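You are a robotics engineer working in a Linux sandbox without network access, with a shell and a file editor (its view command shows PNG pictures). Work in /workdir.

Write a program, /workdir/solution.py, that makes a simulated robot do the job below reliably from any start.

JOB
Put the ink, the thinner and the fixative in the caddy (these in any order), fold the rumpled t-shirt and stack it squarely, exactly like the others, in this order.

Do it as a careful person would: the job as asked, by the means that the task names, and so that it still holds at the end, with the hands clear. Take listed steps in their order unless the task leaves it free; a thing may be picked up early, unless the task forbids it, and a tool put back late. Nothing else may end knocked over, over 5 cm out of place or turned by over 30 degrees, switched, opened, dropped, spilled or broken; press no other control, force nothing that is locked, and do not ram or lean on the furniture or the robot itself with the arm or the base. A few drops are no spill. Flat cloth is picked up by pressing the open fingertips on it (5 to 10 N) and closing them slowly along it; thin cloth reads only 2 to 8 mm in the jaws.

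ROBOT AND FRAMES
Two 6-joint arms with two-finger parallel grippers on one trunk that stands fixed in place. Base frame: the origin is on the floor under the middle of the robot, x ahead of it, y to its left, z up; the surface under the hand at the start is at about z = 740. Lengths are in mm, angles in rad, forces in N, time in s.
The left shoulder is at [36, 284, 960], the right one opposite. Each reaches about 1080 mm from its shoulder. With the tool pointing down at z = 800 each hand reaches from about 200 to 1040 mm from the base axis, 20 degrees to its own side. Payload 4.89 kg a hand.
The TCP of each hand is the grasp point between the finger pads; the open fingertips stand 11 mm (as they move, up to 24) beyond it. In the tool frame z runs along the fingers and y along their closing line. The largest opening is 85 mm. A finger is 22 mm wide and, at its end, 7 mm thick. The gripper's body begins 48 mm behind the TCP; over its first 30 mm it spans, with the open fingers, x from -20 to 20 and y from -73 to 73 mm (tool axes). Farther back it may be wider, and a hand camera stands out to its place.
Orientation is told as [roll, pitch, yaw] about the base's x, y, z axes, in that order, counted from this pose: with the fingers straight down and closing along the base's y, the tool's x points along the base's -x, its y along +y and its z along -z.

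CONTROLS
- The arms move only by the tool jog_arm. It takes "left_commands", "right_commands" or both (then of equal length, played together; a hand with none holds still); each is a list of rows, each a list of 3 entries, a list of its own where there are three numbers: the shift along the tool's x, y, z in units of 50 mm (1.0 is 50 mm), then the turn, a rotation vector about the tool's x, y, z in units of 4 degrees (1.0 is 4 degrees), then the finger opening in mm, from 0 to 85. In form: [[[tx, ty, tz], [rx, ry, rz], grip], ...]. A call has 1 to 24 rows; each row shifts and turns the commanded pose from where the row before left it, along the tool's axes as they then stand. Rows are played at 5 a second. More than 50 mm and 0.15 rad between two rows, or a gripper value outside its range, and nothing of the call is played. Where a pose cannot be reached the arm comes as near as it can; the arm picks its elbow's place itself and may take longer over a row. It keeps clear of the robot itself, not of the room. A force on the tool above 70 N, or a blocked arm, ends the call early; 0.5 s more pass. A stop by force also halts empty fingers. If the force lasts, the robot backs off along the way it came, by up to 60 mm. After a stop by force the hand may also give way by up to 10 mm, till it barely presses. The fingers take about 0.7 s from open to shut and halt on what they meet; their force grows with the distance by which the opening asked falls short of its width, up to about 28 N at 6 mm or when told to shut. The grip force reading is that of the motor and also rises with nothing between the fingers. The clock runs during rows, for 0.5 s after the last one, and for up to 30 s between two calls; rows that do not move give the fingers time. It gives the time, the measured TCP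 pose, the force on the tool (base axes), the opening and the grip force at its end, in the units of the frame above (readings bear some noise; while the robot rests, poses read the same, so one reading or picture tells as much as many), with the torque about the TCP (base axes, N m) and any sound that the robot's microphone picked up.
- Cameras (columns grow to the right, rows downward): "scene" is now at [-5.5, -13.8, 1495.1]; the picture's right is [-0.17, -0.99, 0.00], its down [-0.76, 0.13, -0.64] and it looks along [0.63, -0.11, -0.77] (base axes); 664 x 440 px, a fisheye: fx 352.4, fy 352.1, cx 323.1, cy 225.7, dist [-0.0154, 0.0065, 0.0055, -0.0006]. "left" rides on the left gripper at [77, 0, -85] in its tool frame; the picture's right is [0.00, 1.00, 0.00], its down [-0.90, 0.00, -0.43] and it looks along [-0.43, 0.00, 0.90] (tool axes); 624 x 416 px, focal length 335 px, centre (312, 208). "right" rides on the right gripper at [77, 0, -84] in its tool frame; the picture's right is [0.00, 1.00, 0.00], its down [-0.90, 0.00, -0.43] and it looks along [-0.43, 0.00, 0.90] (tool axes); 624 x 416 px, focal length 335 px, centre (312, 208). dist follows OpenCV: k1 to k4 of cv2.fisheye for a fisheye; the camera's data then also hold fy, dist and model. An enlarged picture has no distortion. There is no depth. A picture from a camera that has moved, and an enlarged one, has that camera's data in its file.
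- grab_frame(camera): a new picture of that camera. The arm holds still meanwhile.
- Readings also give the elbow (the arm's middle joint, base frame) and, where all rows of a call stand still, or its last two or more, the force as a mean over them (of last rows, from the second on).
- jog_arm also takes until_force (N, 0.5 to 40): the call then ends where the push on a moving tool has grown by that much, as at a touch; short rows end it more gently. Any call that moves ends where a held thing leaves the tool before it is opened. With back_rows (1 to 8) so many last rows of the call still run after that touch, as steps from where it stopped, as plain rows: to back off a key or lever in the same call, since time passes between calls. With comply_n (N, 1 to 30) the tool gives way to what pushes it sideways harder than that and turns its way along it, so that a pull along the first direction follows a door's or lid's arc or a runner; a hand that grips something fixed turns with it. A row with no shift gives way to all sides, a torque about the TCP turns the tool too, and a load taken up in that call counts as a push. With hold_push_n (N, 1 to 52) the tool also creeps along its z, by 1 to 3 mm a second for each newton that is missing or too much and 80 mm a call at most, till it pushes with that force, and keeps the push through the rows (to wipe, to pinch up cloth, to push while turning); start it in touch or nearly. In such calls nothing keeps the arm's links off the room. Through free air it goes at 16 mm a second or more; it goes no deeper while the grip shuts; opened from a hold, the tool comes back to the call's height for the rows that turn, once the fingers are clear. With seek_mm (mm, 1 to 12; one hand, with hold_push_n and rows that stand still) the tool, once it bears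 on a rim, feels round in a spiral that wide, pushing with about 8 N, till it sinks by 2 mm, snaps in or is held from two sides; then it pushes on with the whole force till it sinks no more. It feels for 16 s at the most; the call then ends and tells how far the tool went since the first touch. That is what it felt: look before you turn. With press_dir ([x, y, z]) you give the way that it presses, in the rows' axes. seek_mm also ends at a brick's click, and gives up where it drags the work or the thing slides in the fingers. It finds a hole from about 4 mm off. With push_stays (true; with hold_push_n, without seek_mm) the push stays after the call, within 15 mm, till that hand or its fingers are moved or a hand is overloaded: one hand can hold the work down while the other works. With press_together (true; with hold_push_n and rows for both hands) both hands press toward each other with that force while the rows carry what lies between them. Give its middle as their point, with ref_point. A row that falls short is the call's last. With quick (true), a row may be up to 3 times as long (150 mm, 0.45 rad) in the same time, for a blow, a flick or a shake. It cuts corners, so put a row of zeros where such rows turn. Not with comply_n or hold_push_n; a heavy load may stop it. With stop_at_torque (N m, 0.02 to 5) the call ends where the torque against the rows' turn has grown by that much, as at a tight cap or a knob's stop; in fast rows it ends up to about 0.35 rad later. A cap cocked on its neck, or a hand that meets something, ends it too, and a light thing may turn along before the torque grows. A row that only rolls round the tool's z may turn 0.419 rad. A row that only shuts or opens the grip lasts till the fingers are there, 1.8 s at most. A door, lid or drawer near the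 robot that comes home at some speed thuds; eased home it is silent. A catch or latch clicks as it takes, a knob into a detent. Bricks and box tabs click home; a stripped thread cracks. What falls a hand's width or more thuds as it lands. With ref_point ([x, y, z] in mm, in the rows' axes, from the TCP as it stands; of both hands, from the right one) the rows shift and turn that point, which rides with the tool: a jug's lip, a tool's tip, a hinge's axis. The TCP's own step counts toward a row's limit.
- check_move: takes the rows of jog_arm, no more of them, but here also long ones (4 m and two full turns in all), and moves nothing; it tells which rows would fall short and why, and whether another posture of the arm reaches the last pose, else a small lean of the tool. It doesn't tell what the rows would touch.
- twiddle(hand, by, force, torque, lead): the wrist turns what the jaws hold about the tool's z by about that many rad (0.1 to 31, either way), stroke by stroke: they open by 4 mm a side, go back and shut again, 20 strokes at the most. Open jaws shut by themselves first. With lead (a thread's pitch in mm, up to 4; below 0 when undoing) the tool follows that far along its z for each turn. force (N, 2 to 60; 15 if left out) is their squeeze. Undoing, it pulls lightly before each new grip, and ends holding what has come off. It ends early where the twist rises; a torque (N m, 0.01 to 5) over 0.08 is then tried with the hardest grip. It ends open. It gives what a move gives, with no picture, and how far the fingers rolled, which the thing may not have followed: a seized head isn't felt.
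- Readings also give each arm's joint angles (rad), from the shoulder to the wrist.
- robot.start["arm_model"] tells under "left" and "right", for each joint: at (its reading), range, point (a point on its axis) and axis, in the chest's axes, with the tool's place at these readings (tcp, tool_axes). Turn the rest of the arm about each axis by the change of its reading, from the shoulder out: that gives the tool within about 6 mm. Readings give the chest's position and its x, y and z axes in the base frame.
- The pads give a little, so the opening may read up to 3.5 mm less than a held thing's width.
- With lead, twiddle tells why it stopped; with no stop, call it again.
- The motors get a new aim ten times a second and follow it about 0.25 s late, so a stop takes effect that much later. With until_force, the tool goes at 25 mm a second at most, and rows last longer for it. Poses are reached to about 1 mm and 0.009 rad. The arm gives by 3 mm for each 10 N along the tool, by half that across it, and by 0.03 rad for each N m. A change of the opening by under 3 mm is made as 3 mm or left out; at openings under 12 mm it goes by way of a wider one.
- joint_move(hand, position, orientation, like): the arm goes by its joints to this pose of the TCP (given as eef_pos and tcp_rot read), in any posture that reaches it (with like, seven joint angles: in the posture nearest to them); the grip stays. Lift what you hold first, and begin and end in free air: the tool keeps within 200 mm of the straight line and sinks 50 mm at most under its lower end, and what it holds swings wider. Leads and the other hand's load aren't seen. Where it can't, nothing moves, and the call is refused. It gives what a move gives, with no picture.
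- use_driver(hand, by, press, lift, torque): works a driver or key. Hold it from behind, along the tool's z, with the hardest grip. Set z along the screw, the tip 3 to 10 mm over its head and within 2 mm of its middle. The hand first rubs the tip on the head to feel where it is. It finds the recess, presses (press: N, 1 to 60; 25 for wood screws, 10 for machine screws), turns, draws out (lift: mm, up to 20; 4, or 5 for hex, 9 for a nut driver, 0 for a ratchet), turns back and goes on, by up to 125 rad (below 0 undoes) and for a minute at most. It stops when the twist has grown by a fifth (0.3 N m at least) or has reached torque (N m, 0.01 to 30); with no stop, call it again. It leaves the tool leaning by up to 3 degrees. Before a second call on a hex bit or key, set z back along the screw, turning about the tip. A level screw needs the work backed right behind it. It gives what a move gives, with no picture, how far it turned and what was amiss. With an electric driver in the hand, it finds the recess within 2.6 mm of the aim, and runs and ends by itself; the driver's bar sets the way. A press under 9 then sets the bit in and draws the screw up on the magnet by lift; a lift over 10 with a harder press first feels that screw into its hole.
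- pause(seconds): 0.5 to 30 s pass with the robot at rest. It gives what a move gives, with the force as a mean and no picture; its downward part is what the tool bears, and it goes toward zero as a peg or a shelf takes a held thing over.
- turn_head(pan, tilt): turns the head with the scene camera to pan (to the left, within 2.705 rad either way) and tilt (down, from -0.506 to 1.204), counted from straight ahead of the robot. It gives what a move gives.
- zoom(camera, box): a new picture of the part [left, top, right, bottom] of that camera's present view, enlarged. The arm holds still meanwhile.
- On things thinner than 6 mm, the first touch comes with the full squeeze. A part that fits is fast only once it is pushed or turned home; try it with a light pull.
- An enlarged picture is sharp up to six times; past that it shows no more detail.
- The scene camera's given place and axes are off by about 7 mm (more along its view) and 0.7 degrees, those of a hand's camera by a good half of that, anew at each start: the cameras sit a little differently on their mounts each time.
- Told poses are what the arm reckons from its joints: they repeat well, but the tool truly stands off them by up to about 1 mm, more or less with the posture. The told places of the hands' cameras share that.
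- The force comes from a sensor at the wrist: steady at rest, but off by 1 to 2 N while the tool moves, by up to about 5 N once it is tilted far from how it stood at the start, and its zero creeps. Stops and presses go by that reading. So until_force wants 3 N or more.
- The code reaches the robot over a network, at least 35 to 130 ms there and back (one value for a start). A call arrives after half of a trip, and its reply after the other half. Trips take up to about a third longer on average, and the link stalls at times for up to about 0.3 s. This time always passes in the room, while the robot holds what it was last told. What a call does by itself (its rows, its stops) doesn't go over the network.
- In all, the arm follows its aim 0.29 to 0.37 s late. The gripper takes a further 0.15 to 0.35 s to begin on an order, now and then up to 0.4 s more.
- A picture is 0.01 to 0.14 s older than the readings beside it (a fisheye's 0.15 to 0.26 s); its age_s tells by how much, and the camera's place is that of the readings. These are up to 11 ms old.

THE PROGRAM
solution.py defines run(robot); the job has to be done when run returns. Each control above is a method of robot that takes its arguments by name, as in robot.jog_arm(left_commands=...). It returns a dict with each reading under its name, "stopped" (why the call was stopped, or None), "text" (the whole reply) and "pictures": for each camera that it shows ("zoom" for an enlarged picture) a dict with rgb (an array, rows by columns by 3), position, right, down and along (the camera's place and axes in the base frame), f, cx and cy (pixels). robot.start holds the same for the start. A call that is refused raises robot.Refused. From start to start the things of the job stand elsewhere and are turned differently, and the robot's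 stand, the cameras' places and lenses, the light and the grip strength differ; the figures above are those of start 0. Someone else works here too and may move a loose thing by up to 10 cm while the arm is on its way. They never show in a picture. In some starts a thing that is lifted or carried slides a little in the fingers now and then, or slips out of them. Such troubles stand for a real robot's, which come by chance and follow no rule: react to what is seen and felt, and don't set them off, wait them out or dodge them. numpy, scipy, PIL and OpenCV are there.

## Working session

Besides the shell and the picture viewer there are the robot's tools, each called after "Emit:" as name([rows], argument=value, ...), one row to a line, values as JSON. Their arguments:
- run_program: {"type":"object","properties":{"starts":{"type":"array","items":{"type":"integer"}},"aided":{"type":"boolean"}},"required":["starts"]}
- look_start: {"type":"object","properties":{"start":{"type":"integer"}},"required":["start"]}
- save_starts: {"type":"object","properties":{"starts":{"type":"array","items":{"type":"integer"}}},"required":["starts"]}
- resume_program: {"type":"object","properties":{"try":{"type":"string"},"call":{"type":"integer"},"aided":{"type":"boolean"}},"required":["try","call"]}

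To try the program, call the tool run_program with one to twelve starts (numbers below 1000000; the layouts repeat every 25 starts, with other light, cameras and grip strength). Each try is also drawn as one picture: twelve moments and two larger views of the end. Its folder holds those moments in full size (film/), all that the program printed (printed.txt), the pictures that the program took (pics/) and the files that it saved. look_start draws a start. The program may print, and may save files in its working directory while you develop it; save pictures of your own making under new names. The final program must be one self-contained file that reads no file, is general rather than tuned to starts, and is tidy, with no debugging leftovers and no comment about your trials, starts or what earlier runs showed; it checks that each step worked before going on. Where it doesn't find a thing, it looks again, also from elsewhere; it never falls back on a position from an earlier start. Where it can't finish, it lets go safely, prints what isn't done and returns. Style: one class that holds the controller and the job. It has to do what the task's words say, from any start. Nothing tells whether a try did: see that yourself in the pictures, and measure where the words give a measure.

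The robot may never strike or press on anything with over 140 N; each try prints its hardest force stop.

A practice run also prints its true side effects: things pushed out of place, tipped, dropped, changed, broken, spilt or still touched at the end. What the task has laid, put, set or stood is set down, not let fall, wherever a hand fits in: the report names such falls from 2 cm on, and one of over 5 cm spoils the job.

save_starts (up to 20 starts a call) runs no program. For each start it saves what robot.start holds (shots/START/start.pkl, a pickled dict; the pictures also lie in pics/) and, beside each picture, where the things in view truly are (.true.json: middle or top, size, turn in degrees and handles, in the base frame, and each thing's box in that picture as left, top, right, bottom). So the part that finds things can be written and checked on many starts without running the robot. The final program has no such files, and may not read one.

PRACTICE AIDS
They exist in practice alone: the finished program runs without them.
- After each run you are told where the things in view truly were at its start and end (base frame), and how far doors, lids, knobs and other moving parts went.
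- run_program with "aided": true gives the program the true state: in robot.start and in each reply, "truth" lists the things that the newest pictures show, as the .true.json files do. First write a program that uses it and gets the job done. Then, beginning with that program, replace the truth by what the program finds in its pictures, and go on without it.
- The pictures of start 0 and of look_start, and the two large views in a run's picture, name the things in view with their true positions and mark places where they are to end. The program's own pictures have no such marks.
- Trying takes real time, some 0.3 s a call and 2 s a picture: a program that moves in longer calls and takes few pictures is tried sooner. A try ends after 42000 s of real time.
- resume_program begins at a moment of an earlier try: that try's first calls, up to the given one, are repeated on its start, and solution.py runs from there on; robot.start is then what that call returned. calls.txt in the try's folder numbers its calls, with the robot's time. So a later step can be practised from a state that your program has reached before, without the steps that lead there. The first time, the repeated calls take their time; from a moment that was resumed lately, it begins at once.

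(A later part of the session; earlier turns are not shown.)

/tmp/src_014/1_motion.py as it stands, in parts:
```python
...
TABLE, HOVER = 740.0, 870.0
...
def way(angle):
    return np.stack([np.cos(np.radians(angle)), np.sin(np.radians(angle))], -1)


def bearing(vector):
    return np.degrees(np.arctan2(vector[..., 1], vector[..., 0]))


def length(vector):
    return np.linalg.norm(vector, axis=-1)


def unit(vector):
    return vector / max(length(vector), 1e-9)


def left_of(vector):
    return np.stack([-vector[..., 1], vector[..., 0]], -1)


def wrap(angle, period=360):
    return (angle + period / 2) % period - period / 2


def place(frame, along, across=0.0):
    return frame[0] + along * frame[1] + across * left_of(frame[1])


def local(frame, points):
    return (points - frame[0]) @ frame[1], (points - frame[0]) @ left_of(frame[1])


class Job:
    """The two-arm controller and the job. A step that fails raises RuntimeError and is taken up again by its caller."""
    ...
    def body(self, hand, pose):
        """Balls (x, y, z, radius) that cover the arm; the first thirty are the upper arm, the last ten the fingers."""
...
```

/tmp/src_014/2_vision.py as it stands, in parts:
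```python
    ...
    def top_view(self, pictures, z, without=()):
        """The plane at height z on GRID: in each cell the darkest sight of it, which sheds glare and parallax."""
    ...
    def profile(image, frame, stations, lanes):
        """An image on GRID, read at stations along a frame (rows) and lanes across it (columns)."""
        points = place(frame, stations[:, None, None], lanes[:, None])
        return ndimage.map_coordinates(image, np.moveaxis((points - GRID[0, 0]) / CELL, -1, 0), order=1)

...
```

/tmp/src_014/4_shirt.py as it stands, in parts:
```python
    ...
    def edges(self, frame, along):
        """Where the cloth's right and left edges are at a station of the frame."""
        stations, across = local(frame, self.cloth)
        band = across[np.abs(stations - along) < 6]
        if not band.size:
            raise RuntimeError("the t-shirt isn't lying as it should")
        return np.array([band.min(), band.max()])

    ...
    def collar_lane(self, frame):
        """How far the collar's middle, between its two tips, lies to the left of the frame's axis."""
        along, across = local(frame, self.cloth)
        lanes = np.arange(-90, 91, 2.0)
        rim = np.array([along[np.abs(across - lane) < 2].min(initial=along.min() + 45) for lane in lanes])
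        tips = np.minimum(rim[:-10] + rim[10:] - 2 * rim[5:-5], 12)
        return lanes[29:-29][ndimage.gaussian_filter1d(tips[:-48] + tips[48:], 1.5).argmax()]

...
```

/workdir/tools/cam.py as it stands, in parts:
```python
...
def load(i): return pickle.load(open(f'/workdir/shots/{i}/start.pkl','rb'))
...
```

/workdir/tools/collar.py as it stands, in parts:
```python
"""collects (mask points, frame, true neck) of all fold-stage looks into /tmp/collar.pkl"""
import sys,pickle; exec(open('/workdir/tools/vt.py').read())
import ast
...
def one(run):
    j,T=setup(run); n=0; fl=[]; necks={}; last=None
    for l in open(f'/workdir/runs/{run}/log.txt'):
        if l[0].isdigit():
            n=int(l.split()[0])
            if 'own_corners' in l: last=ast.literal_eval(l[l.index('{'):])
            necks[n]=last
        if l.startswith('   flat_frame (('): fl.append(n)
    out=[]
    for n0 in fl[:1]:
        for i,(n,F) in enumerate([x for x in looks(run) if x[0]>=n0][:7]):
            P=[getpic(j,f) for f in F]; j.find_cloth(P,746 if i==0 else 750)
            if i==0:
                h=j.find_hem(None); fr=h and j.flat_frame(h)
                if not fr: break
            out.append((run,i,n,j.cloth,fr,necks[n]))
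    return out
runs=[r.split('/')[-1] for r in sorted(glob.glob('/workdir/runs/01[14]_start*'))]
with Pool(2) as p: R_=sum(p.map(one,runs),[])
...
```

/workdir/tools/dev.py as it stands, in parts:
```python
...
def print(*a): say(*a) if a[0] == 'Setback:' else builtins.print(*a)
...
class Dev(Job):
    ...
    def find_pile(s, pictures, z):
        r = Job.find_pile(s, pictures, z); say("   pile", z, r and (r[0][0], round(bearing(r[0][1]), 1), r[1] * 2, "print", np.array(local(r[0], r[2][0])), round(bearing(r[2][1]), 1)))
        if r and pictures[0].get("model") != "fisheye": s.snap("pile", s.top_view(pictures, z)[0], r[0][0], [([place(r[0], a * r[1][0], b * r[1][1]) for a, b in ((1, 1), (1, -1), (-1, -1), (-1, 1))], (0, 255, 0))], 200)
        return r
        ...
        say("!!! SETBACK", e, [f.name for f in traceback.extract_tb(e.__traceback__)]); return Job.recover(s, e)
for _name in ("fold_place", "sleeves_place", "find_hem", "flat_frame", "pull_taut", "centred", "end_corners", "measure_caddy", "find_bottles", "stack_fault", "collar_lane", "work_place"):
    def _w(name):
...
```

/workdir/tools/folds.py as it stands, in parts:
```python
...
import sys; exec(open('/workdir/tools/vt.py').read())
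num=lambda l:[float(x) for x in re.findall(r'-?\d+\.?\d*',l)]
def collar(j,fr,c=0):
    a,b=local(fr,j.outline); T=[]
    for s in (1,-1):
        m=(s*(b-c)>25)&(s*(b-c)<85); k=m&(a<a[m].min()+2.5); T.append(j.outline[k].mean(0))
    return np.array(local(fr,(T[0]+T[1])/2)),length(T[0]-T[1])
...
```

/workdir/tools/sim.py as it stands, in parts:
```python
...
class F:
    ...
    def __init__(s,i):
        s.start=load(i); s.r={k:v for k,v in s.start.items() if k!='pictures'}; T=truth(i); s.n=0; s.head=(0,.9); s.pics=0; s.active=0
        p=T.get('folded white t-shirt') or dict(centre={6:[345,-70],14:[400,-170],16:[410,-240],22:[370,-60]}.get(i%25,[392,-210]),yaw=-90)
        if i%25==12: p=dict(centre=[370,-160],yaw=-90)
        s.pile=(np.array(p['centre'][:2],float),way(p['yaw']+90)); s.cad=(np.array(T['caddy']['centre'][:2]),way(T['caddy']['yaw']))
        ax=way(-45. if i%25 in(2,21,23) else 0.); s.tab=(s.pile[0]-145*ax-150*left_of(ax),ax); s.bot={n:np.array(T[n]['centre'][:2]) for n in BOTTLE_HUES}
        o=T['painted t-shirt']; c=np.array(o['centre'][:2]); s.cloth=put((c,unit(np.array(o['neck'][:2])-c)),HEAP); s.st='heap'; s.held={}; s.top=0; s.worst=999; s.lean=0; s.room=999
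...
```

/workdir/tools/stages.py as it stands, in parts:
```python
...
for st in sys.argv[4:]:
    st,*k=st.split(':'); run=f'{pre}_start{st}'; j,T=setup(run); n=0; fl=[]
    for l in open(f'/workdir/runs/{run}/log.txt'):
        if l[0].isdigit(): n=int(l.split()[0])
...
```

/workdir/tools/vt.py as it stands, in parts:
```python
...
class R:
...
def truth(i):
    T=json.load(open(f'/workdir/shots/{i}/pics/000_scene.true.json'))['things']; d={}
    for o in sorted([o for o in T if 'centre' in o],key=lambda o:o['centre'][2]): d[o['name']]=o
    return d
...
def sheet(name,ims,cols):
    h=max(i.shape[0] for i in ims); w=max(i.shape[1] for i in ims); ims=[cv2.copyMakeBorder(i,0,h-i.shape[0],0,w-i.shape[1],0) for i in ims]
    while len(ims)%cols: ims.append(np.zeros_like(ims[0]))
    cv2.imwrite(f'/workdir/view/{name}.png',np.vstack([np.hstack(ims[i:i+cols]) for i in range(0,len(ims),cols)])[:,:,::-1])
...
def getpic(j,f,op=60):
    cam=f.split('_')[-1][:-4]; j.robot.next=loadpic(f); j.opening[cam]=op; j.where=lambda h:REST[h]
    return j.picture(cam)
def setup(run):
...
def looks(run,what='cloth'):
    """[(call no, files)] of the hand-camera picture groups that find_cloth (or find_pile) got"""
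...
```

```bash
cd /workdir && cat > /tmp/c2.py <<'E'
import sys,pickle; exec(open('/workdir/tools/vt.py').read())
D=pickle.load(open('/tmp/collar.pkl','rb')); j=Job(R(load(0))); ims=[]
for run,i,n,cl,fr,t in D:
    j.cloth=cl; al,ac=local(fr,cl)
    if np.ptp(al)<380 or np.ptp(al)>490: continue
    na,nl=local(fr,np.array(t['neck'][:2],float)); lane=j.collar_lane(fr)
    w=[j.edges(fr,al.min()+s)[::-1]-nl for s in (70,130,220,400)]
    print(run[-3:],i,'neck %5.0f est %5.0f err %4.0f'%(nl,lane,lane-nl),' '.join('%4d %4d |'%tuple(x) for x in w))
    im=np.zeros((70,200,3),np.uint8); k=(al-al.min()<138)&(abs(ac)<198); im[np.int32(69-(al[k]-al.min())/2),np.int32(100-ac[k]/2)]=255; im=cv2.morphologyEx(im,cv2.MORPH_CLOSE,np.ones((2,2))); im[:,int(100-nl/2)]=(0,255,0); im[:,int(100-lane/2)]=(255,0,0); im=cv2.copyMakeBorder(im,12,4,0,0,0); cv2.putText(im,run[-3:]+':%d'%i,(0,10),0,.35,(255,255,0)); ims.append(im)
sheet('a',ims,9)
E
python3 /tmp/c2.py
```

```text
t78 0 neck    -5 est     2 err    7  198 -175 |  240 -225 |  162 -157 |  167 -156 |
t78 1 neck    -7 est    -2 err    5  192  -74 |  241  -77 |  159  -79 |  159  -79 |
t78 2 neck     3 est     8 err    5  105  -77 |  102  -81 |   94  -85 |   68  -76 |
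t79 0 neck   -11 est    -8 err    3  198 -162 |  235 -211 |  166 -155 |  173 -151 |
t79 1 neck   -12 est    -8 err    4  194  -70 |  237  -78 |  164  -80 |  165  -75 |
t79 2 neck    -5 est     0 err    5  108  -76 |  105  -83 |  100  -87 |   74  -78 |
t81 0 neck    11 est    10 err   -1  156 -202 |  221 -234 |  152 -165 |  144 -167 |
t81 1 neck     7 est    10 err    3  164  -98 |  224  -98 |  155  -95 |  150  -95 |
t81 2 neck     5 est     8 err    3   70  -94 |   72  -92 |   75  -89 |   84  -81 |
t82 0 neck    15 est    16 err    1  177 -223 |  237 -221 |  156 -165 |  147 -175 |
t82 1 neck    12 est    12 err   -0  174 -101 |  238 -102 |  155 -103 |  142 -102 |
t82 2 neck    21 est    22 err    1   78 -105 |   72 -107 |   52 -109 |   50 -104 |
t84 0 neck   -10 est     2 err   12  190 -149 |  248 -211 |  168 -152 |  169 -149 |
t84 1 neck    -8 est    -2 err    6  186  -67 |  246  -75 |  162  -78 |  159  -79 |
t84 2 neck     0 est     8 err    8  100  -71 |   98  -79 |   98  -83 |   99  -79 |
t85 0 neck   -22 est   -22 err   -0  193 -150 |  210 -226 |  170 -150 |  184 -136 |
t85 1 neck   -21 est   -18 err    3  191  -73 |  208  -75 |  162  -76 |  169  -66 |
t85 2 neck   -15 est   -12 err    3  105  -75 |  103  -78 |  104  -80 |   96  -68 |
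t88 0 neck    -1 est     8 err    9  173 -178 |  221 -229 |  157 -161 |  157 -154 |
t88 1 neck    -4 est     6 err   10  179  -82 |  225  -85 |  157  -85 |  152  -83 |
t88 2 neck    -3 est     4 err    7   90  -81 |   89  -83 |   92  -81 |  104  -74 |
t91 0 neck    10 est     6 err   -4  175 -191 |  223 -240 |  151 -167 |  150 -171 |
t91 1 neck     8 est     4 err   -4  174 -114 |  227 -113 |  150 -115 |  143 -115 |
t91 2 neck    13 est     8 err   -5   65 -115 |   66 -114 |   62 -114 |   56 -109 |
t98 0 neck    21 est    22 err    1  165 -225 |  232 -217 |  154 -165 |  135 -180 |
t98 1 neck    23 est    24 err    1  165 -229 |  228 -217 |  158 -165 |  137 -178 |
t98 2 neck    27 est    30 err    3   55 -229 |   60 -221 |   66 -163 |   71 -174 |
t98 3 neck    27 est    18 err   -9   47 -224 |   50 -233 |   58 -175 |   69 -184 |
t98 4 neck    44 est    30 err  -14  184 -185 |  191 -180 |  131 -170 |  104 -179 |
t98 5 neck    44 est    32 err  -12  174  -95 |  185 -104 |  129 -116 |   98 -123 |
t98 6 neck    44 est    32 err  -12   86  -95 |   85 -104 |   79 -116 |   48 -117 |
100 0 neck     9 est    12 err    3  161 -182 |  230 -225 |  156 -161 |  151 -166 |
100 1 neck    12 est    12 err   -0  105 -182 |   97 -225 |   90 -155 |   81 -152 |
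100 2 neck    10 est    12 err    2  105  -82 |   98  -83 |   87  -81 |   74  -92 |
101 0 neck    -8 est    -8 err   -0  206 -138 |  235 -210 |  164 -153 |  169 -153 |
101 1 neck    -7 est    -8 err   -1  197  -97 |  235  -99 |  160 -101 |  158  -93 |
101 2 neck     2 est     2 err    0   81 -101 |   84 -103 |   86 -107 |   57  -94 |
105 0 neck    -2 est     6 err    8  181 -186 |  178 -235 |  159 -160 |  159 -156 |
105 1 neck    -6 est   -10 err   -4  181  -72 |  177  -76 |  158  -80 |  155  -84 |
105 2 neck     3 est     8 err    5  112  -71 |  110  -77 |  107  -84 |  105  -93 |
106 0 neck    11 est    14 err    3  178 -205 |  233 -226 |  156 -165 |  144 -171 |
106 1 neck    10 est    14 err    4  171  -94 |  234 -101 |  153 -106 |  141 -112 |
106 2 neck    12 est    14 err    2  147  -96 |  208  -99 |  173 -104 |   67 -104 |
106 3 neck    19 est    22 err    3   94 -101 |   95 -106 |   92 -111 |   64 -105 |
107 0 neck    20 est    16 err   -4  167 -226 |  228 -229 |  152 -170 |  141 -180 |
107 1 neck    16 est    14 err   -2  170 -103 |  233 -106 |  154 -110 |  139 -113 |
107 2 neck    18 est    12 err   -6   84 -105 |   81 -107 |   79 -111 |   55 -106 |
110 0 neck    -3 est    -2 err    1  192 -169 |  238 -233 |  161 -160 |  164 -158 |
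110 1 neck    -5 est    -2 err    3  197  -93 |  239  -88 |  158  -87 |  157  -76 |
110 2 neck     1 est     6 err    5   98  -95 |  100  -91 |  104  -90 |  113  -76 |
111 0 neck     7 est    12 err    5  167 -196 |  235 -202 |  159 -163 |  151 -168 |
111 1 neck     2 est     8 err    6  180  -89 |  240  -91 |  164  -94 |  156 -101 |
111 2 neck     5 est    10 err    5  155  -90 |  217  -92 |  133  -93 |   83  -92 |
111 3 neck     7 est    14 err    7  103  -92 |  105  -94 |  103  -95 |   85  -94 |
113 0 neck    17 est    16 err   -1  140 -221 |  206 -232 |  154 -170 |  144 -179 |
113 1 neck     9 est    14 err    5  147  -89 |  213  -94 |  154  -98 |  139  -98 |
113 2 neck     9 est    12 err    3  106  -90 |  102  -94 |   99  -98 |  103  -97 |
118 0 neck    -9 est    -2 err    7  205 -179 |  234 -208 |  171 -153 |  172 -153 |
118 1 neck   -11 est    -2 err    9  210  -86 |  236  -88 |  174  -85 |  173 -110 |
118 2 neck   -11 est    -2 err    9  206  -87 |  238  -88 |  169  -91 |  165 -100 |
118 3 neck    -9 est    -2 err    7  112  -90 |  108  -91 |  105  -93 |   99 -103 |
121 0 neck    19 est    18 err   -1  161 -186 |  226 -175 |  158 -161 |  139 -178 |
121 1 neck    14 est    16 err    2  168 -119 |  231 -120 |  161 -130 |  144 -171 |
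121 2 neck     3 est     0 err   -3  177 -120 |  238 -121 |  166 -133 |  153 -162 |
121 3 neck   -20 est   -22 err   -2  187 -117 |  243 -112 |  175 -124 |  174 -139 |
121 4 neck   -36 est   -32 err    4  195 -119 |  239 -112 |  177 -114 |  186 -123 |
121 5 neck   -55 est    -6 err   49  206 -110 |  240  -99 |  184 -105 |  201 -104 |
121 6 neck   -55 est    -4 err   51  206 -110 |  240  -99 |  184 -103 |  199 -106 |
122 0 neck     1 est     2 err    1  191 -182 |  240 -235 |  158 -159 |  158 -160 |
122 1 neck    -3 est     2 err    5  196  -96 |  243  -97 |  157  -99 |  154  -96 |
122 2 neck    10 est    14 err    4   84 -100 |   83 -100 |   78 -104 |   60 -105 |
123 0 neck    12 est    12 err   -0  165 -214 |  225 -220 |  156 -163 |  148 -173 |
123 1 neck    12 est    10 err   -2  172 -230 |  221 -216 |  156 -161 |  150 -173 |
123 2 neck    12 est    10 err   -2  168 -224 |  225 -218 |  158 -161 |  150 -173 |
123 3 neck    12 est     8 err   -4  168 -230 |  223 -218 |  158 -161 |  150 -173 |
```

```bash
cd /workdir && cat > tools/final.py <<'E'
"""final.py PRE starts : truth of the stacked shirt in the pile's true frame"""
import sys,ast; exec(open('/workdir/tools/vt.py').read())
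pre=sys.argv[1]
for st in sys.argv[2:]:
    run=f'{pre}_start{st}'; last=None
    for l in open(f'/workdir/runs/{run}/log.txt'):
        if 'own_corners' in l: last=ast.literal_eval(l[l.index('{'):])
    T=truth(int(st)%25); o=T.get('folded white t-shirt')
    if o: fr=np.array(o['centre'][:2]),way(o['yaw']+90)
    else: fr=setup(run)[0].pile[0]
    f=lambda p:'(%4.0f %4.0f %3.0f)'%(*local(fr,np.array(p[:2],float)),p[2]-740)
    print(st,'centre',f(last['centre']) if 'centre' in last else '','neck',f(last['neck']),'hem',*map(f,last['own_corners'][:2]),'cuffs',*map(f,last['own_corners'][2:]),'top',last['top_z']-740)
E
python3 tools/final.py 011 78 79 81 82 84 85 88 91 97; python3 tools/final.py 014 100 101 105 106 107 110 111 113 122;  for s in 78 79 81 82 84 85 88 91; do echo "== $s"; awk '/flat_frame \(\(/{f=1} /fold_hem/{f=0} f' runs/011_start$s/log.txt | grep "flat_frame\|/carry\|pinch n4" | sed 's/F\[[^]]*\]//g; s/ r=[0-9]*//; s/fold_sides\///; s/grasp\///; s/  */ /g' | cut -c1-170 | sed -n '1p;4,5p'; done;  python3 tools/stages.py 011 s1 2.2 78 79 81 82 84 85 88 91
```

```text
78 centre  neck (  75  -11  43) hem (  66   64  49) (  30  -18  46) cuffs ( -14   27  73) (  -7  -21  69) top 88
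79 centre  neck (  86  -36  43) hem (  54   77  44) (  61  -42  54) cuffs ( -22   37  70) (   4  -25  65) top 81
81 centre  neck (  96    5  43) hem (  75   14  46) (  40  -16  45) cuffs (  -9   12  73) (  -8  -38  61) top 91
82 centre  neck (  67   38  53) hem (  69   51  52) (  51  -10  53) cuffs (  14   27  69) ( -10  -37  52) top 82
84 centre  neck (  99  -14  43) hem (  72   61  45) (  50  -39  45) cuffs (  40   -7  59) (  -0  -24  60) top 82
85 centre  neck (  90   -2  43) hem (  42   98  38) (  68  -26  48) cuffs (  -6   34  69) (   0   46  64) top 86
88 centre  neck (  87   -3  51) hem (  84   53  44) (  77  -28  61) cuffs (  10   17  61) (   0  -14  48) top 78
91 centre  neck (  93   15  45) hem (  87   41  50) (  60  -45  65) cuffs ( -13   27  60) (   2  -35  57) top 79
97 centre  neck ( 101  -14  43) hem (  34   90  51) (  62  -84  45) cuffs (  13  -12  50) (  29   19  45) top 84
100 centre (  -0   -3  56) neck ( 115   -3  41) hem (  92   23  45) (  96  -53  46) cuffs (  18   28  56) (  21  -25  60) top 82
101 centre ( -13    5  57) neck ( 112    7  43) hem (  62   73  45) (  62  -43  66) cuffs (  26   13  63) (  -8  -40  56) top 87
105 centre (  -6   -4  55) neck ( 107  -43  43) hem (  90  100  59) (  93  -58  45) cuffs (   7   38  65) (  25   48  64) top 83
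106 centre ( -10    4  56) neck ( 109   11  43) hem (  84   45  47) (  74  -28  55) cuffs (   5   32  64) (   9   -9  50) top 80
107 centre (  -5    0  57) neck ( 112    8  43) hem (  89   81  43) (  70  -37  45) cuffs (  62   19  60) (  16  -40  64) top 78
110 centre (  -3   -1  54) neck ( 114   -6  43) hem (  69  110   3) (  89  -45  49) cuffs (  32   18  62) (  19   -9  54) top 90
111 centre ( -21   -3  56) neck (  94    1  43) hem (  54   35  53) (  62  -43  57) cuffs (   6  -48  56) (  -8   -4  51) top 83
113 centre (   0   -3  58) neck ( 124  -10  32) hem (  53   58  46) (  60  -47  53) cuffs (  54   27  58) (  43   -6  54) top 82
122 centre (   5    6  52) neck ( 124    3  21) hem (  76  117   7) (  74  -60  46) cuffs (  42   29  57) (  42  -36  56) top 84
== 78
 flat_frame (([359.4, 210.7]), ([ 1. , -0.3]))
113 t=211.5 fold_side/pinch n4 | l [535 394 741 0 0 -15] w36.4 g0 | r [812 226 745 16 10 20] w35.6 g0 
116 t=222.6 fold_side/carry n11 | l [476 171 754 0 0 14] w3.6 g23 | r [793 159 753 4 3 49] w3.1 g24 
== 79
 flat_frame (([359.3, 286.3]), ([ 0.9, -0.3]))
112 t=218.4 fold_side/pinch n4 | l [547 445 742 0 0 -20] w36.5 g0 | r [810 267 747 21 15 25] w36.5 g0 
115 t=228.0 fold_side/carry n11 | l [471 234 755 0 0 7] w2.6 g23 | r [784 195 754 7 5 53] w3.2 g10 
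== 81
 flat_frame (([397.2, 230.4]), ([1. , 0.1]))
113 t=233.5 fold_side/pinch n4 | l [813 406 741 0 0 5] w36.5 g1 | r [497 460 745 9 14 40] w36.0 g0 
116 t=240.2 fold_side/carry n13 | l [820 312 754 0 0 31] w3.2 g44 | r [515 217 754 0 0 66] w2.9 g43 
== 82
 flat_frame (([468.7, 94.1]), ([ 1. , -0.2]))
126 t=237.0 fold_side/pinch n4 | l [648 294 741 0 0 -13] w36.9 g1 | r [929 120 747 25 11 16] w36.0 g0 
129 t=245.3 fold_side/carry n14 | l [584 31 755 0 0 20] w2.4 g34 | r [912 44 754 13 5 51] w3.2 g34 
== 84
 flat_frame (([407.8, 166.3]), ([ 1., -0.]))
154 t=310.4 fold_side/carry n11 | l [536 152 755 0 0 28] w2.8 g37 | r [842 212 755 19 12 58] w2.1 g37 gap45 
== 85
 flat_frame (([365.3, 373.2]), ([ 0.8, -0.6]))
130 t=251.2 fold_side/pinch n4 | l [574 427 743 0 0 -40] w35.9 g2 | r [770 209 743 7 5 -4] w36.3 g0 
133 t=260.6 fold_side/carry n10 | l [475 305 755 0 0 -23] w3.0 g43 | r [725 155 755 0 0 12] w3.3 g13 
== 88
 flat_frame (([416.1, 263.1]), ([1. , 0.2]))
112 t=235.9 fold_side/pinch n4 | l [817 470 741 0 0 10] w35.5 g0 | r [500 490 747 13 20 45] w36.5 g0 
115 t=242.5 fold_side/carry n11 | l [830 400 754 0 0 36] w2.6 g30 | r [537 280 754 0 0 71] w2.6 g31 
== 91
 flat_frame (([398.5, 305.9]), ([ 0.7, -0.7]))
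112 t=207.4 fold_side/pinch n4 | l [643 375 741 0 0 -46] w36.5 g1 | r [802 86 741 0 0 134] w36.8 g0 
115 t=217.7 fold_side/carry n14 | l [454 190 755 0 0 -16] w3.8 g6 | r [730 17 754 0 0 164] w3.5 g8 
```

```bash
cd /workdir && cat > /tmp/c3.py <<'E'
import sys,ast; exec(open('/workdir/tools/vt.py').read())
nums=lambda l:np.array([float(x) for x in re.findall(r'-?\d+\.?\d*',l)])
for st in (100,101,105,106,107,110,111,113,122):
    run=f'014_start{st}'; L=open(f'/workdir/runs/{run}/log.txt').read().split('\n'); last=None; ev=[]
    for l in L:
        if 'own_corners' in l: last=ast.literal_eval(l[l.index('{'):])
        if l.startswith('   end_corners'): ev.append((nums(l),last))
    T=truth(st%25); o=T.get('folded white t-shirt'); j=setup(run)[0]
    pf=(np.array(o['centre'][:2]),way(o['yaw']+90)) if o else j.pile[0]
    (e1,t1),(e2,t2)=ev[-2:]; l,r=e2[:2],e2[2:4]; fr=((l+r)/2,-left_of(unit(l-r))); nk=np.array(t2['neck'][:2],float)
    a,c=local(fr,nk); fa,fc=local(pf,np.array(last['neck'][:2],float))
    rel=[x for x in L if 'stack/carry' in x][-1]; H=[nums(x)[:2] for x in rel.split('|')[1:]]; mid=(H[0]+H[1])/2; ma,mc=local(pf,mid)
    print(st,'neck moved',np.round(local(fr,nk),0)-np.round(local(fr,np.array(t1['neck'][:2],float)),0),'strip %.0f packet %.0f span %.0f'%(e1[4],e2[4],length(l-r)),'neck from grips %.0f %.0f'%(a,c),'| release mid %.0f %.0f turn %.1f'%(ma,mc,wrap(bearing(H[0]-H[1])-90-bearing(pf[1]))),'final neck %.0f %.0f'%(fa,fc),' from release %.0f %.0f'%(fa-ma,fc-mc),'| pile meas',np.round(local(pf,j.pile[0][0])),round(wrap(bearing(j.pile[0][1])-bearing(pf[1])),1),j.pile[1]*2)
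E
python3 /tmp/c3.py
cat > /tmp/c4.py <<'E'
import sys,ast; exec(open('/workdir/tools/vt.py').read())
j,T=setup('014_start118'); print(j.table,j.table0,j.table_depth)
for p in ([927,-51,784,8,2,149,36],[930,-49,749,8,2,149,36],[913,-56,873,7,2,149,36]):
    b=j.body('right',np.array(p,float)); g=j.table_depth-local(j.table,b[:,:2])[0]-b[:,3]; print(g.min(),g.argmin(),b[g.argmin()], g.reshape(-1,10).min(1))
for st in (100,101,105,106,107,110,111,113,121,122,123):
    j,T=setup(f'014_start{st}'); print(st,j.table_depth, round(local(j.table,j.table0[0])[0]))
E
python3 /tmp/c4.py; ls runs/014_start118/pics | head -60 | tr '\n' ' '; grep -n "^66 \|^76 " runs/014_start118/log.txt
```

```text
100 neck moved [9. 4.] strip 439 packet 211 span 129 neck from grips -179 -14 | release mid -59 -0 turn -0.2 final neck 115 -3  from release 174 -3 | pile meas [0. 0.] -2.0 [208. 174.]
101 neck moved [10. -5.] strip 443 packet 226 span 145 neck from grips -194 8 | release mid -66 2 turn 0.4 final neck 112 7  from release 178 5 | pile meas [1. 3.] 0.6 [206.7 173.2]
105 neck moved [14.  2.] strip 448 packet 221 span 154 neck from grips -182 -28 | release mid -67 4 turn -0.2 final neck 107 -43  from release 174 -47 | pile meas [-4.  5.] 1.2 [210.5 176. ]
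106 neck moved [11. -1.] strip 429 packet 217 span 158 neck from grips -184 -3 | release mid -62 -2 turn 0.7 final neck 109 11  from release 171 13 | pile meas [0. 0.] 0.0 [212. 176.]
107 neck moved [12. -1.] strip 440 packet 220 span 142 neck from grips -191 7 | release mid -67 -1 turn -0.2 final neck 112 8  from release 178 9 | pile meas [-2.  2.] -2.2 [207.9 177.2]
110 neck moved [9. 1.] strip 429 packet 216 span 152 neck from grips -182 2 | release mid -61 -2 turn 1.5 final neck 114 -6  from release 175 -4 | pile meas [2. 1.] 0.0 [210. 176.]
111 neck moved [ 7. -2.] strip 436 packet 218 span 154 neck from grips -184 -11 | release mid -66 -3 turn 1.7 final neck 94 1  from release 160 4 | pile meas [-2. -2.] 1.0 [206. 176.]
113 neck moved [10. -4.] strip 436 packet 223 span 150 neck from grips -199 -11 | release mid -66 -1 turn -0.6 final neck 124 -10  from release 190 -8 | pile meas [-0.  1.] 0.1 [205.9 177.8]
122 neck moved [10.  3.] strip 445 packet 232 span 143 neck from grips -202 4 | release mid -67 3 turn -2.4 final neck 124 3  from release 190 -0 | pile meas [0. 0.] 0.0 [208.6 175.3]
(array([ 199.8, -143.4]), array([ 1., -0.])) (array([ 191.3, -150.8]), array([ 1., -0.])) 782.0
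-25.860611927578475 89 [982.7 -99.1 910.4  25. ] [831.5 502.2 453.3  91.  103.   43.9  27.1  22.9 -25.9  77.   40.2]
-28.8601128327208 89 [985.7 -97.1 875.4  25. ] [831.1 497.  448.   87.8  99.8  40.9  24.1  19.9 -28.9  74.   37.2]
-14.073268005651698 89 [ 970.9 -104.   998.4   25. ] [832.5 515.2 466.4 101.  113.   53.3  39.   35.3 -14.1  88.7  54.1]
100 788.0 -12
101 822.0 -4
105 802.0 1
106 810.0 -6
107 794.0 -5
110 792.0 -4
111 784.0 9
113 802.0 6
121 814.0 -13
122 824.0 14
123 804.0 -1
000_left.json 000_left.png 000_right.json 000_right.png 000_scene.json 000_scene.png 003_scene.json 003_scene.png 005_right.json 005_right.png 008_left.json 008_left.png 024_scene.json 024_scene.png 026_right.json 026_right.png 029_left.json 029_left.png 045_scene.json 045_scene.png 047_right.json 047_right.png 050_left.json 050_left.png 066_scene.json 066_scene.png 068_right.json 068_right.png 071_left.json 071_left.png 073_left.json 073_left.png 077_scene.json 077_scene.png 079_left.json 079_left.png 082_left.json 082_left.png 089_scene.json 089_scene.png 091_left.json 091_left.png 094_left.json 094_left.png 114_scene.json 114_scene.png 116_left.json 116_left.png 118_left.json 118_left.png 120_left.json 120_left.png 129_scene.json 129_scene.png 135_left.json 135_left.png 137_left.json 137_left.png 139_left.json 139_left.png 91:66 t=133.8 r=430 flatten/spread/grasp/pinch n4  | l [772 106 782   0   0 -45] F[-0.6 -0.3  1.4] w36.1 g0 | r [927 -51 784   8   2 149] F[-1.4  0.   1. ] w36.5 g0  STOP stopped in row 4 (right hand): the force on the tool passed its limit at 70 N (the readings are from after the stop); the commanded pose is now the measured one 
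109:76 t=155.3 r=539 flatten/spread/grasp/pinch n4  | l [772 108 743   0   0 -46] F[ 0.  -0.1 -0.5] w36.1 g0 | r [930 -49 749   8   2 149] F[ 0.6 -0.5  0. ] w36.5 g0  STOP stopped in row 4 (right hand): the force on the tool passed its limit at 70 N (the readings are from after the stop); the commanded pose is now the measured one 
```

```bash
cd /workdir && cat > /tmp/c5.py <<'E'
import sys,ast; exec(open('/workdir/tools/vt.py').read())
from multiprocessing import Pool
def one(run):
    try:
        j,T=setup(run); L=looks(run)[0][1]; out=[]
        for f in L:
            p=getpic(j,f); view,seen=j.top_view([p],TABLE); depths=np.arange(740,860,1.); lanes=np.arange(30,600,5.)
            w=j.profile((view[...,0]-view[...,2])/(view.max(2)+10),j.table,depths,lanes); s=j.profile(np.float32(seen),j.table,depths,lanes).min(0)>.99
            v=j.profile(np.log(view.max(2)+5),j.table,depths,lanes)
            if s.sum()>10: sh=np.median(v[:,s],axis=1); out.append((int(depths[np.median(w[:,s],axis=1).argmax()]),int(depths[np.argmax(sh[4:]-sh[:-4])+2])))
        return run,int(run.split('start')[1])%25,j.table_depth,out
    except Exception as e: return run,repr(e)
runs=[r.split('/')[-1] for r in sorted(glob.glob('/workdir/runs/01[14]_start*')+glob.glob('/workdir/runs/009_start*'))]
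with Pool(2) as p:
    for r in p.map(one,runs): print(r)
E
python3 /tmp/c5.py
```

```text
('009_start25', 0, np.float64(798.0), [(796, 798), (796, 798)])
('009_start26', 1, np.float64(808.0), [(794, 796), (792, 793)])
('009_start27', 2, np.float64(816.0), [(805, 807), (801, 803)])
('009_start28', 3, np.float64(810.0), [(800, 801), (801, 802)])
('009_start30', 5, np.float64(804.0), [(792, 794), (790, 790)])
('009_start31', 6, np.float64(780.0), [(794, 796), (792, 794)])
('009_start32', 7, np.float64(794.0), [(796, 796), (795, 796)])
('009_start34', 9, np.float64(818.0), [(788, 789), (787, 787)])
('009_start38', 13, np.float64(802.0), [(799, 800), (801, 802)])
('009_start41', 16, np.float64(806.0), [(799, 800), (800, 801)])
('009_start44', 19, np.float64(816.0), [(796, 798), (794, 796)])
('009_start47', 22, np.float64(814.0), [(796, 796), (794, 796)])
('011_start75', 0, np.float64(788.0), [(798, 800), (798, 800)])
('011_start76', 1, np.float64(818.0), [(799, 800), (799, 799)])
('011_start78', 3, np.float64(830.0), [(794, 794), (792, 792)])
('011_start79', 4, np.float64(820.0), [(796, 797), (794, 795)])
('011_start81', 6, np.float64(802.0), [(798, 799), (798, 800)])
('011_start82', 7, np.float64(808.0), [(798, 800), (800, 801)])
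('011_start84', 9, np.float64(794.0), [(800, 800), (800, 800)])
('011_start85', 10, np.float64(818.0), [(799, 800), (799, 801)])
('011_start88', 13, np.float64(804.0), [(797, 797), (797, 797)])
('011_start91', 16, np.float64(820.0), [(800, 800), (799, 800)])
('011_start97', 22, np.float64(826.0), [(800, 802), (800, 802)])
('011_start98', 23, np.float64(810.0), [(794, 796), (794, 795)])
('014_start100', 0, np.float64(788.0), [(796, 798), (796, 796)])
('014_start101', 1, np.float64(822.0), [(794, 795), (791, 792)])
('014_start105', 5, np.float64(802.0), [(799, 800), (799, 800)])
('014_start106', 6, np.float64(810.0), [(798, 798), (796, 798)])
('014_start107', 7, np.float64(794.0), [(797, 798), (797, 798)])
('014_start110', 10, np.float64(792.0), [(794, 796), (794, 794)])
('014_start111', 11, np.float64(784.0), [(796, 796), (794, 796)])
('014_start113', 13, np.float64(802.0), [(799, 800), (798, 800)])
('014_start118', 18, np.float64(782.0), [(796, 796), (796, 795)])
('014_start121', 21, np.float64(814.0), [(795, 797), (796, 796)])
('014_start122', 22, np.float64(824.0), [(797, 798), (798, 799)])
('014_start123', 23, np.float64(804.0), [(796, 798), (796, 797)])
```

```bash
cd /workdir && cat > tools/fault.py <<'E'
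"""fault.py PRE starts : the final check's parts"""
import sys,ast; exec(open('/workdir/tools/vt.py').read())
pre=sys.argv[1]
for st in sys.argv[2:]:
    run=f'{pre}_start{st}'; j,T=setup(run); L=looks(run,'pile'); j.pile=j.find_pile([getpic(j,f) for f in L[-2][1]],777); P=[getpic(j,f) for f in L[-1][1]]; fr,half,mo=j.pile; now=j.find_pile(P,795)
    c=np.array(local(fr,now[0][0])); e=np.array([c+now[1]-half,-c+now[1]-half]).T.ravel()
    print(st,'edges far near left right',e.round(),'size',(2*(now[1]-half)).round(),'turn %.1f'%wrap(bearing(now[0][1])-bearing(fr[1])),'| pile print',np.round(local(fr,mo[0])),'%.1f'%wrap(bearing(mo[1])-bearing(fr[1])),'print',np.round(local(fr,now[2][0])),'%.1f'%wrap(bearing(now[2][1])-bearing(fr[1])),'collar lane %.0f'%local(fr,place(now[2],95))[1])
E
python3 tools/fault.py 014 100 101 105 106 107 110 111 113 122
```

```text
100 edges far near left right [13. -5.  4.  2.] size [8. 6.] turn 2.3 | pile print [-16.   1.] -0.3 print [-1.  4.] -3.5 collar lane -2
101 edges far near left right [10.  5. 11. -1.] size [15. 11.] turn 1.8 | pile print [-17.   2.] 0.1 print [-5. 16.] -3.7 collar lane 9
105 edges far near left right [ 7. -2. 12. 20.] size [ 5. 32.] turn 2.0 | pile print [-18.   1.] 1.3 print [ -8. -21.] -3.2 collar lane -26
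106 edges far near left right [ 6. -2. 16.  3.] size [ 4. 19.] turn 4.5 | pile print [-17.  -1.] 1.8 print [-0.  8.] 4.5 collar lane 15
107 edges far near left right [13. -1.  9. 12.] size [11. 22.] turn 1.9 | pile print [-15.   2.] -1.0 print [ 5. 16.] -4.5 collar lane 9
110 edges far near left right [14. -4. 12.  9.] size [11. 21.] turn -2.6 | pile print [-16.   0.] -1.0 print [ 5. -1.] 6.6 collar lane 10
111 edges far near left right [-7. 12.  9.  8.] size [ 5. 17.] turn 5.7 | pile print [-16.   1.] -0.6 print [-18.  -4.] 5.8 collar lane 5
113 edges far near left right [21. -3.  5. 10.] size [19. 15.] turn -2.0 | pile print [-15.  -2.] -0.5 print [ 14. -10.] -7.3 collar lane -22
122 edges far near left right [19. -6. 11.  4.] size [12. 15.] turn 2.9 | pile print [-19.  -1.] 1.7 print [16. 12.] 3.8 collar lane 19
```

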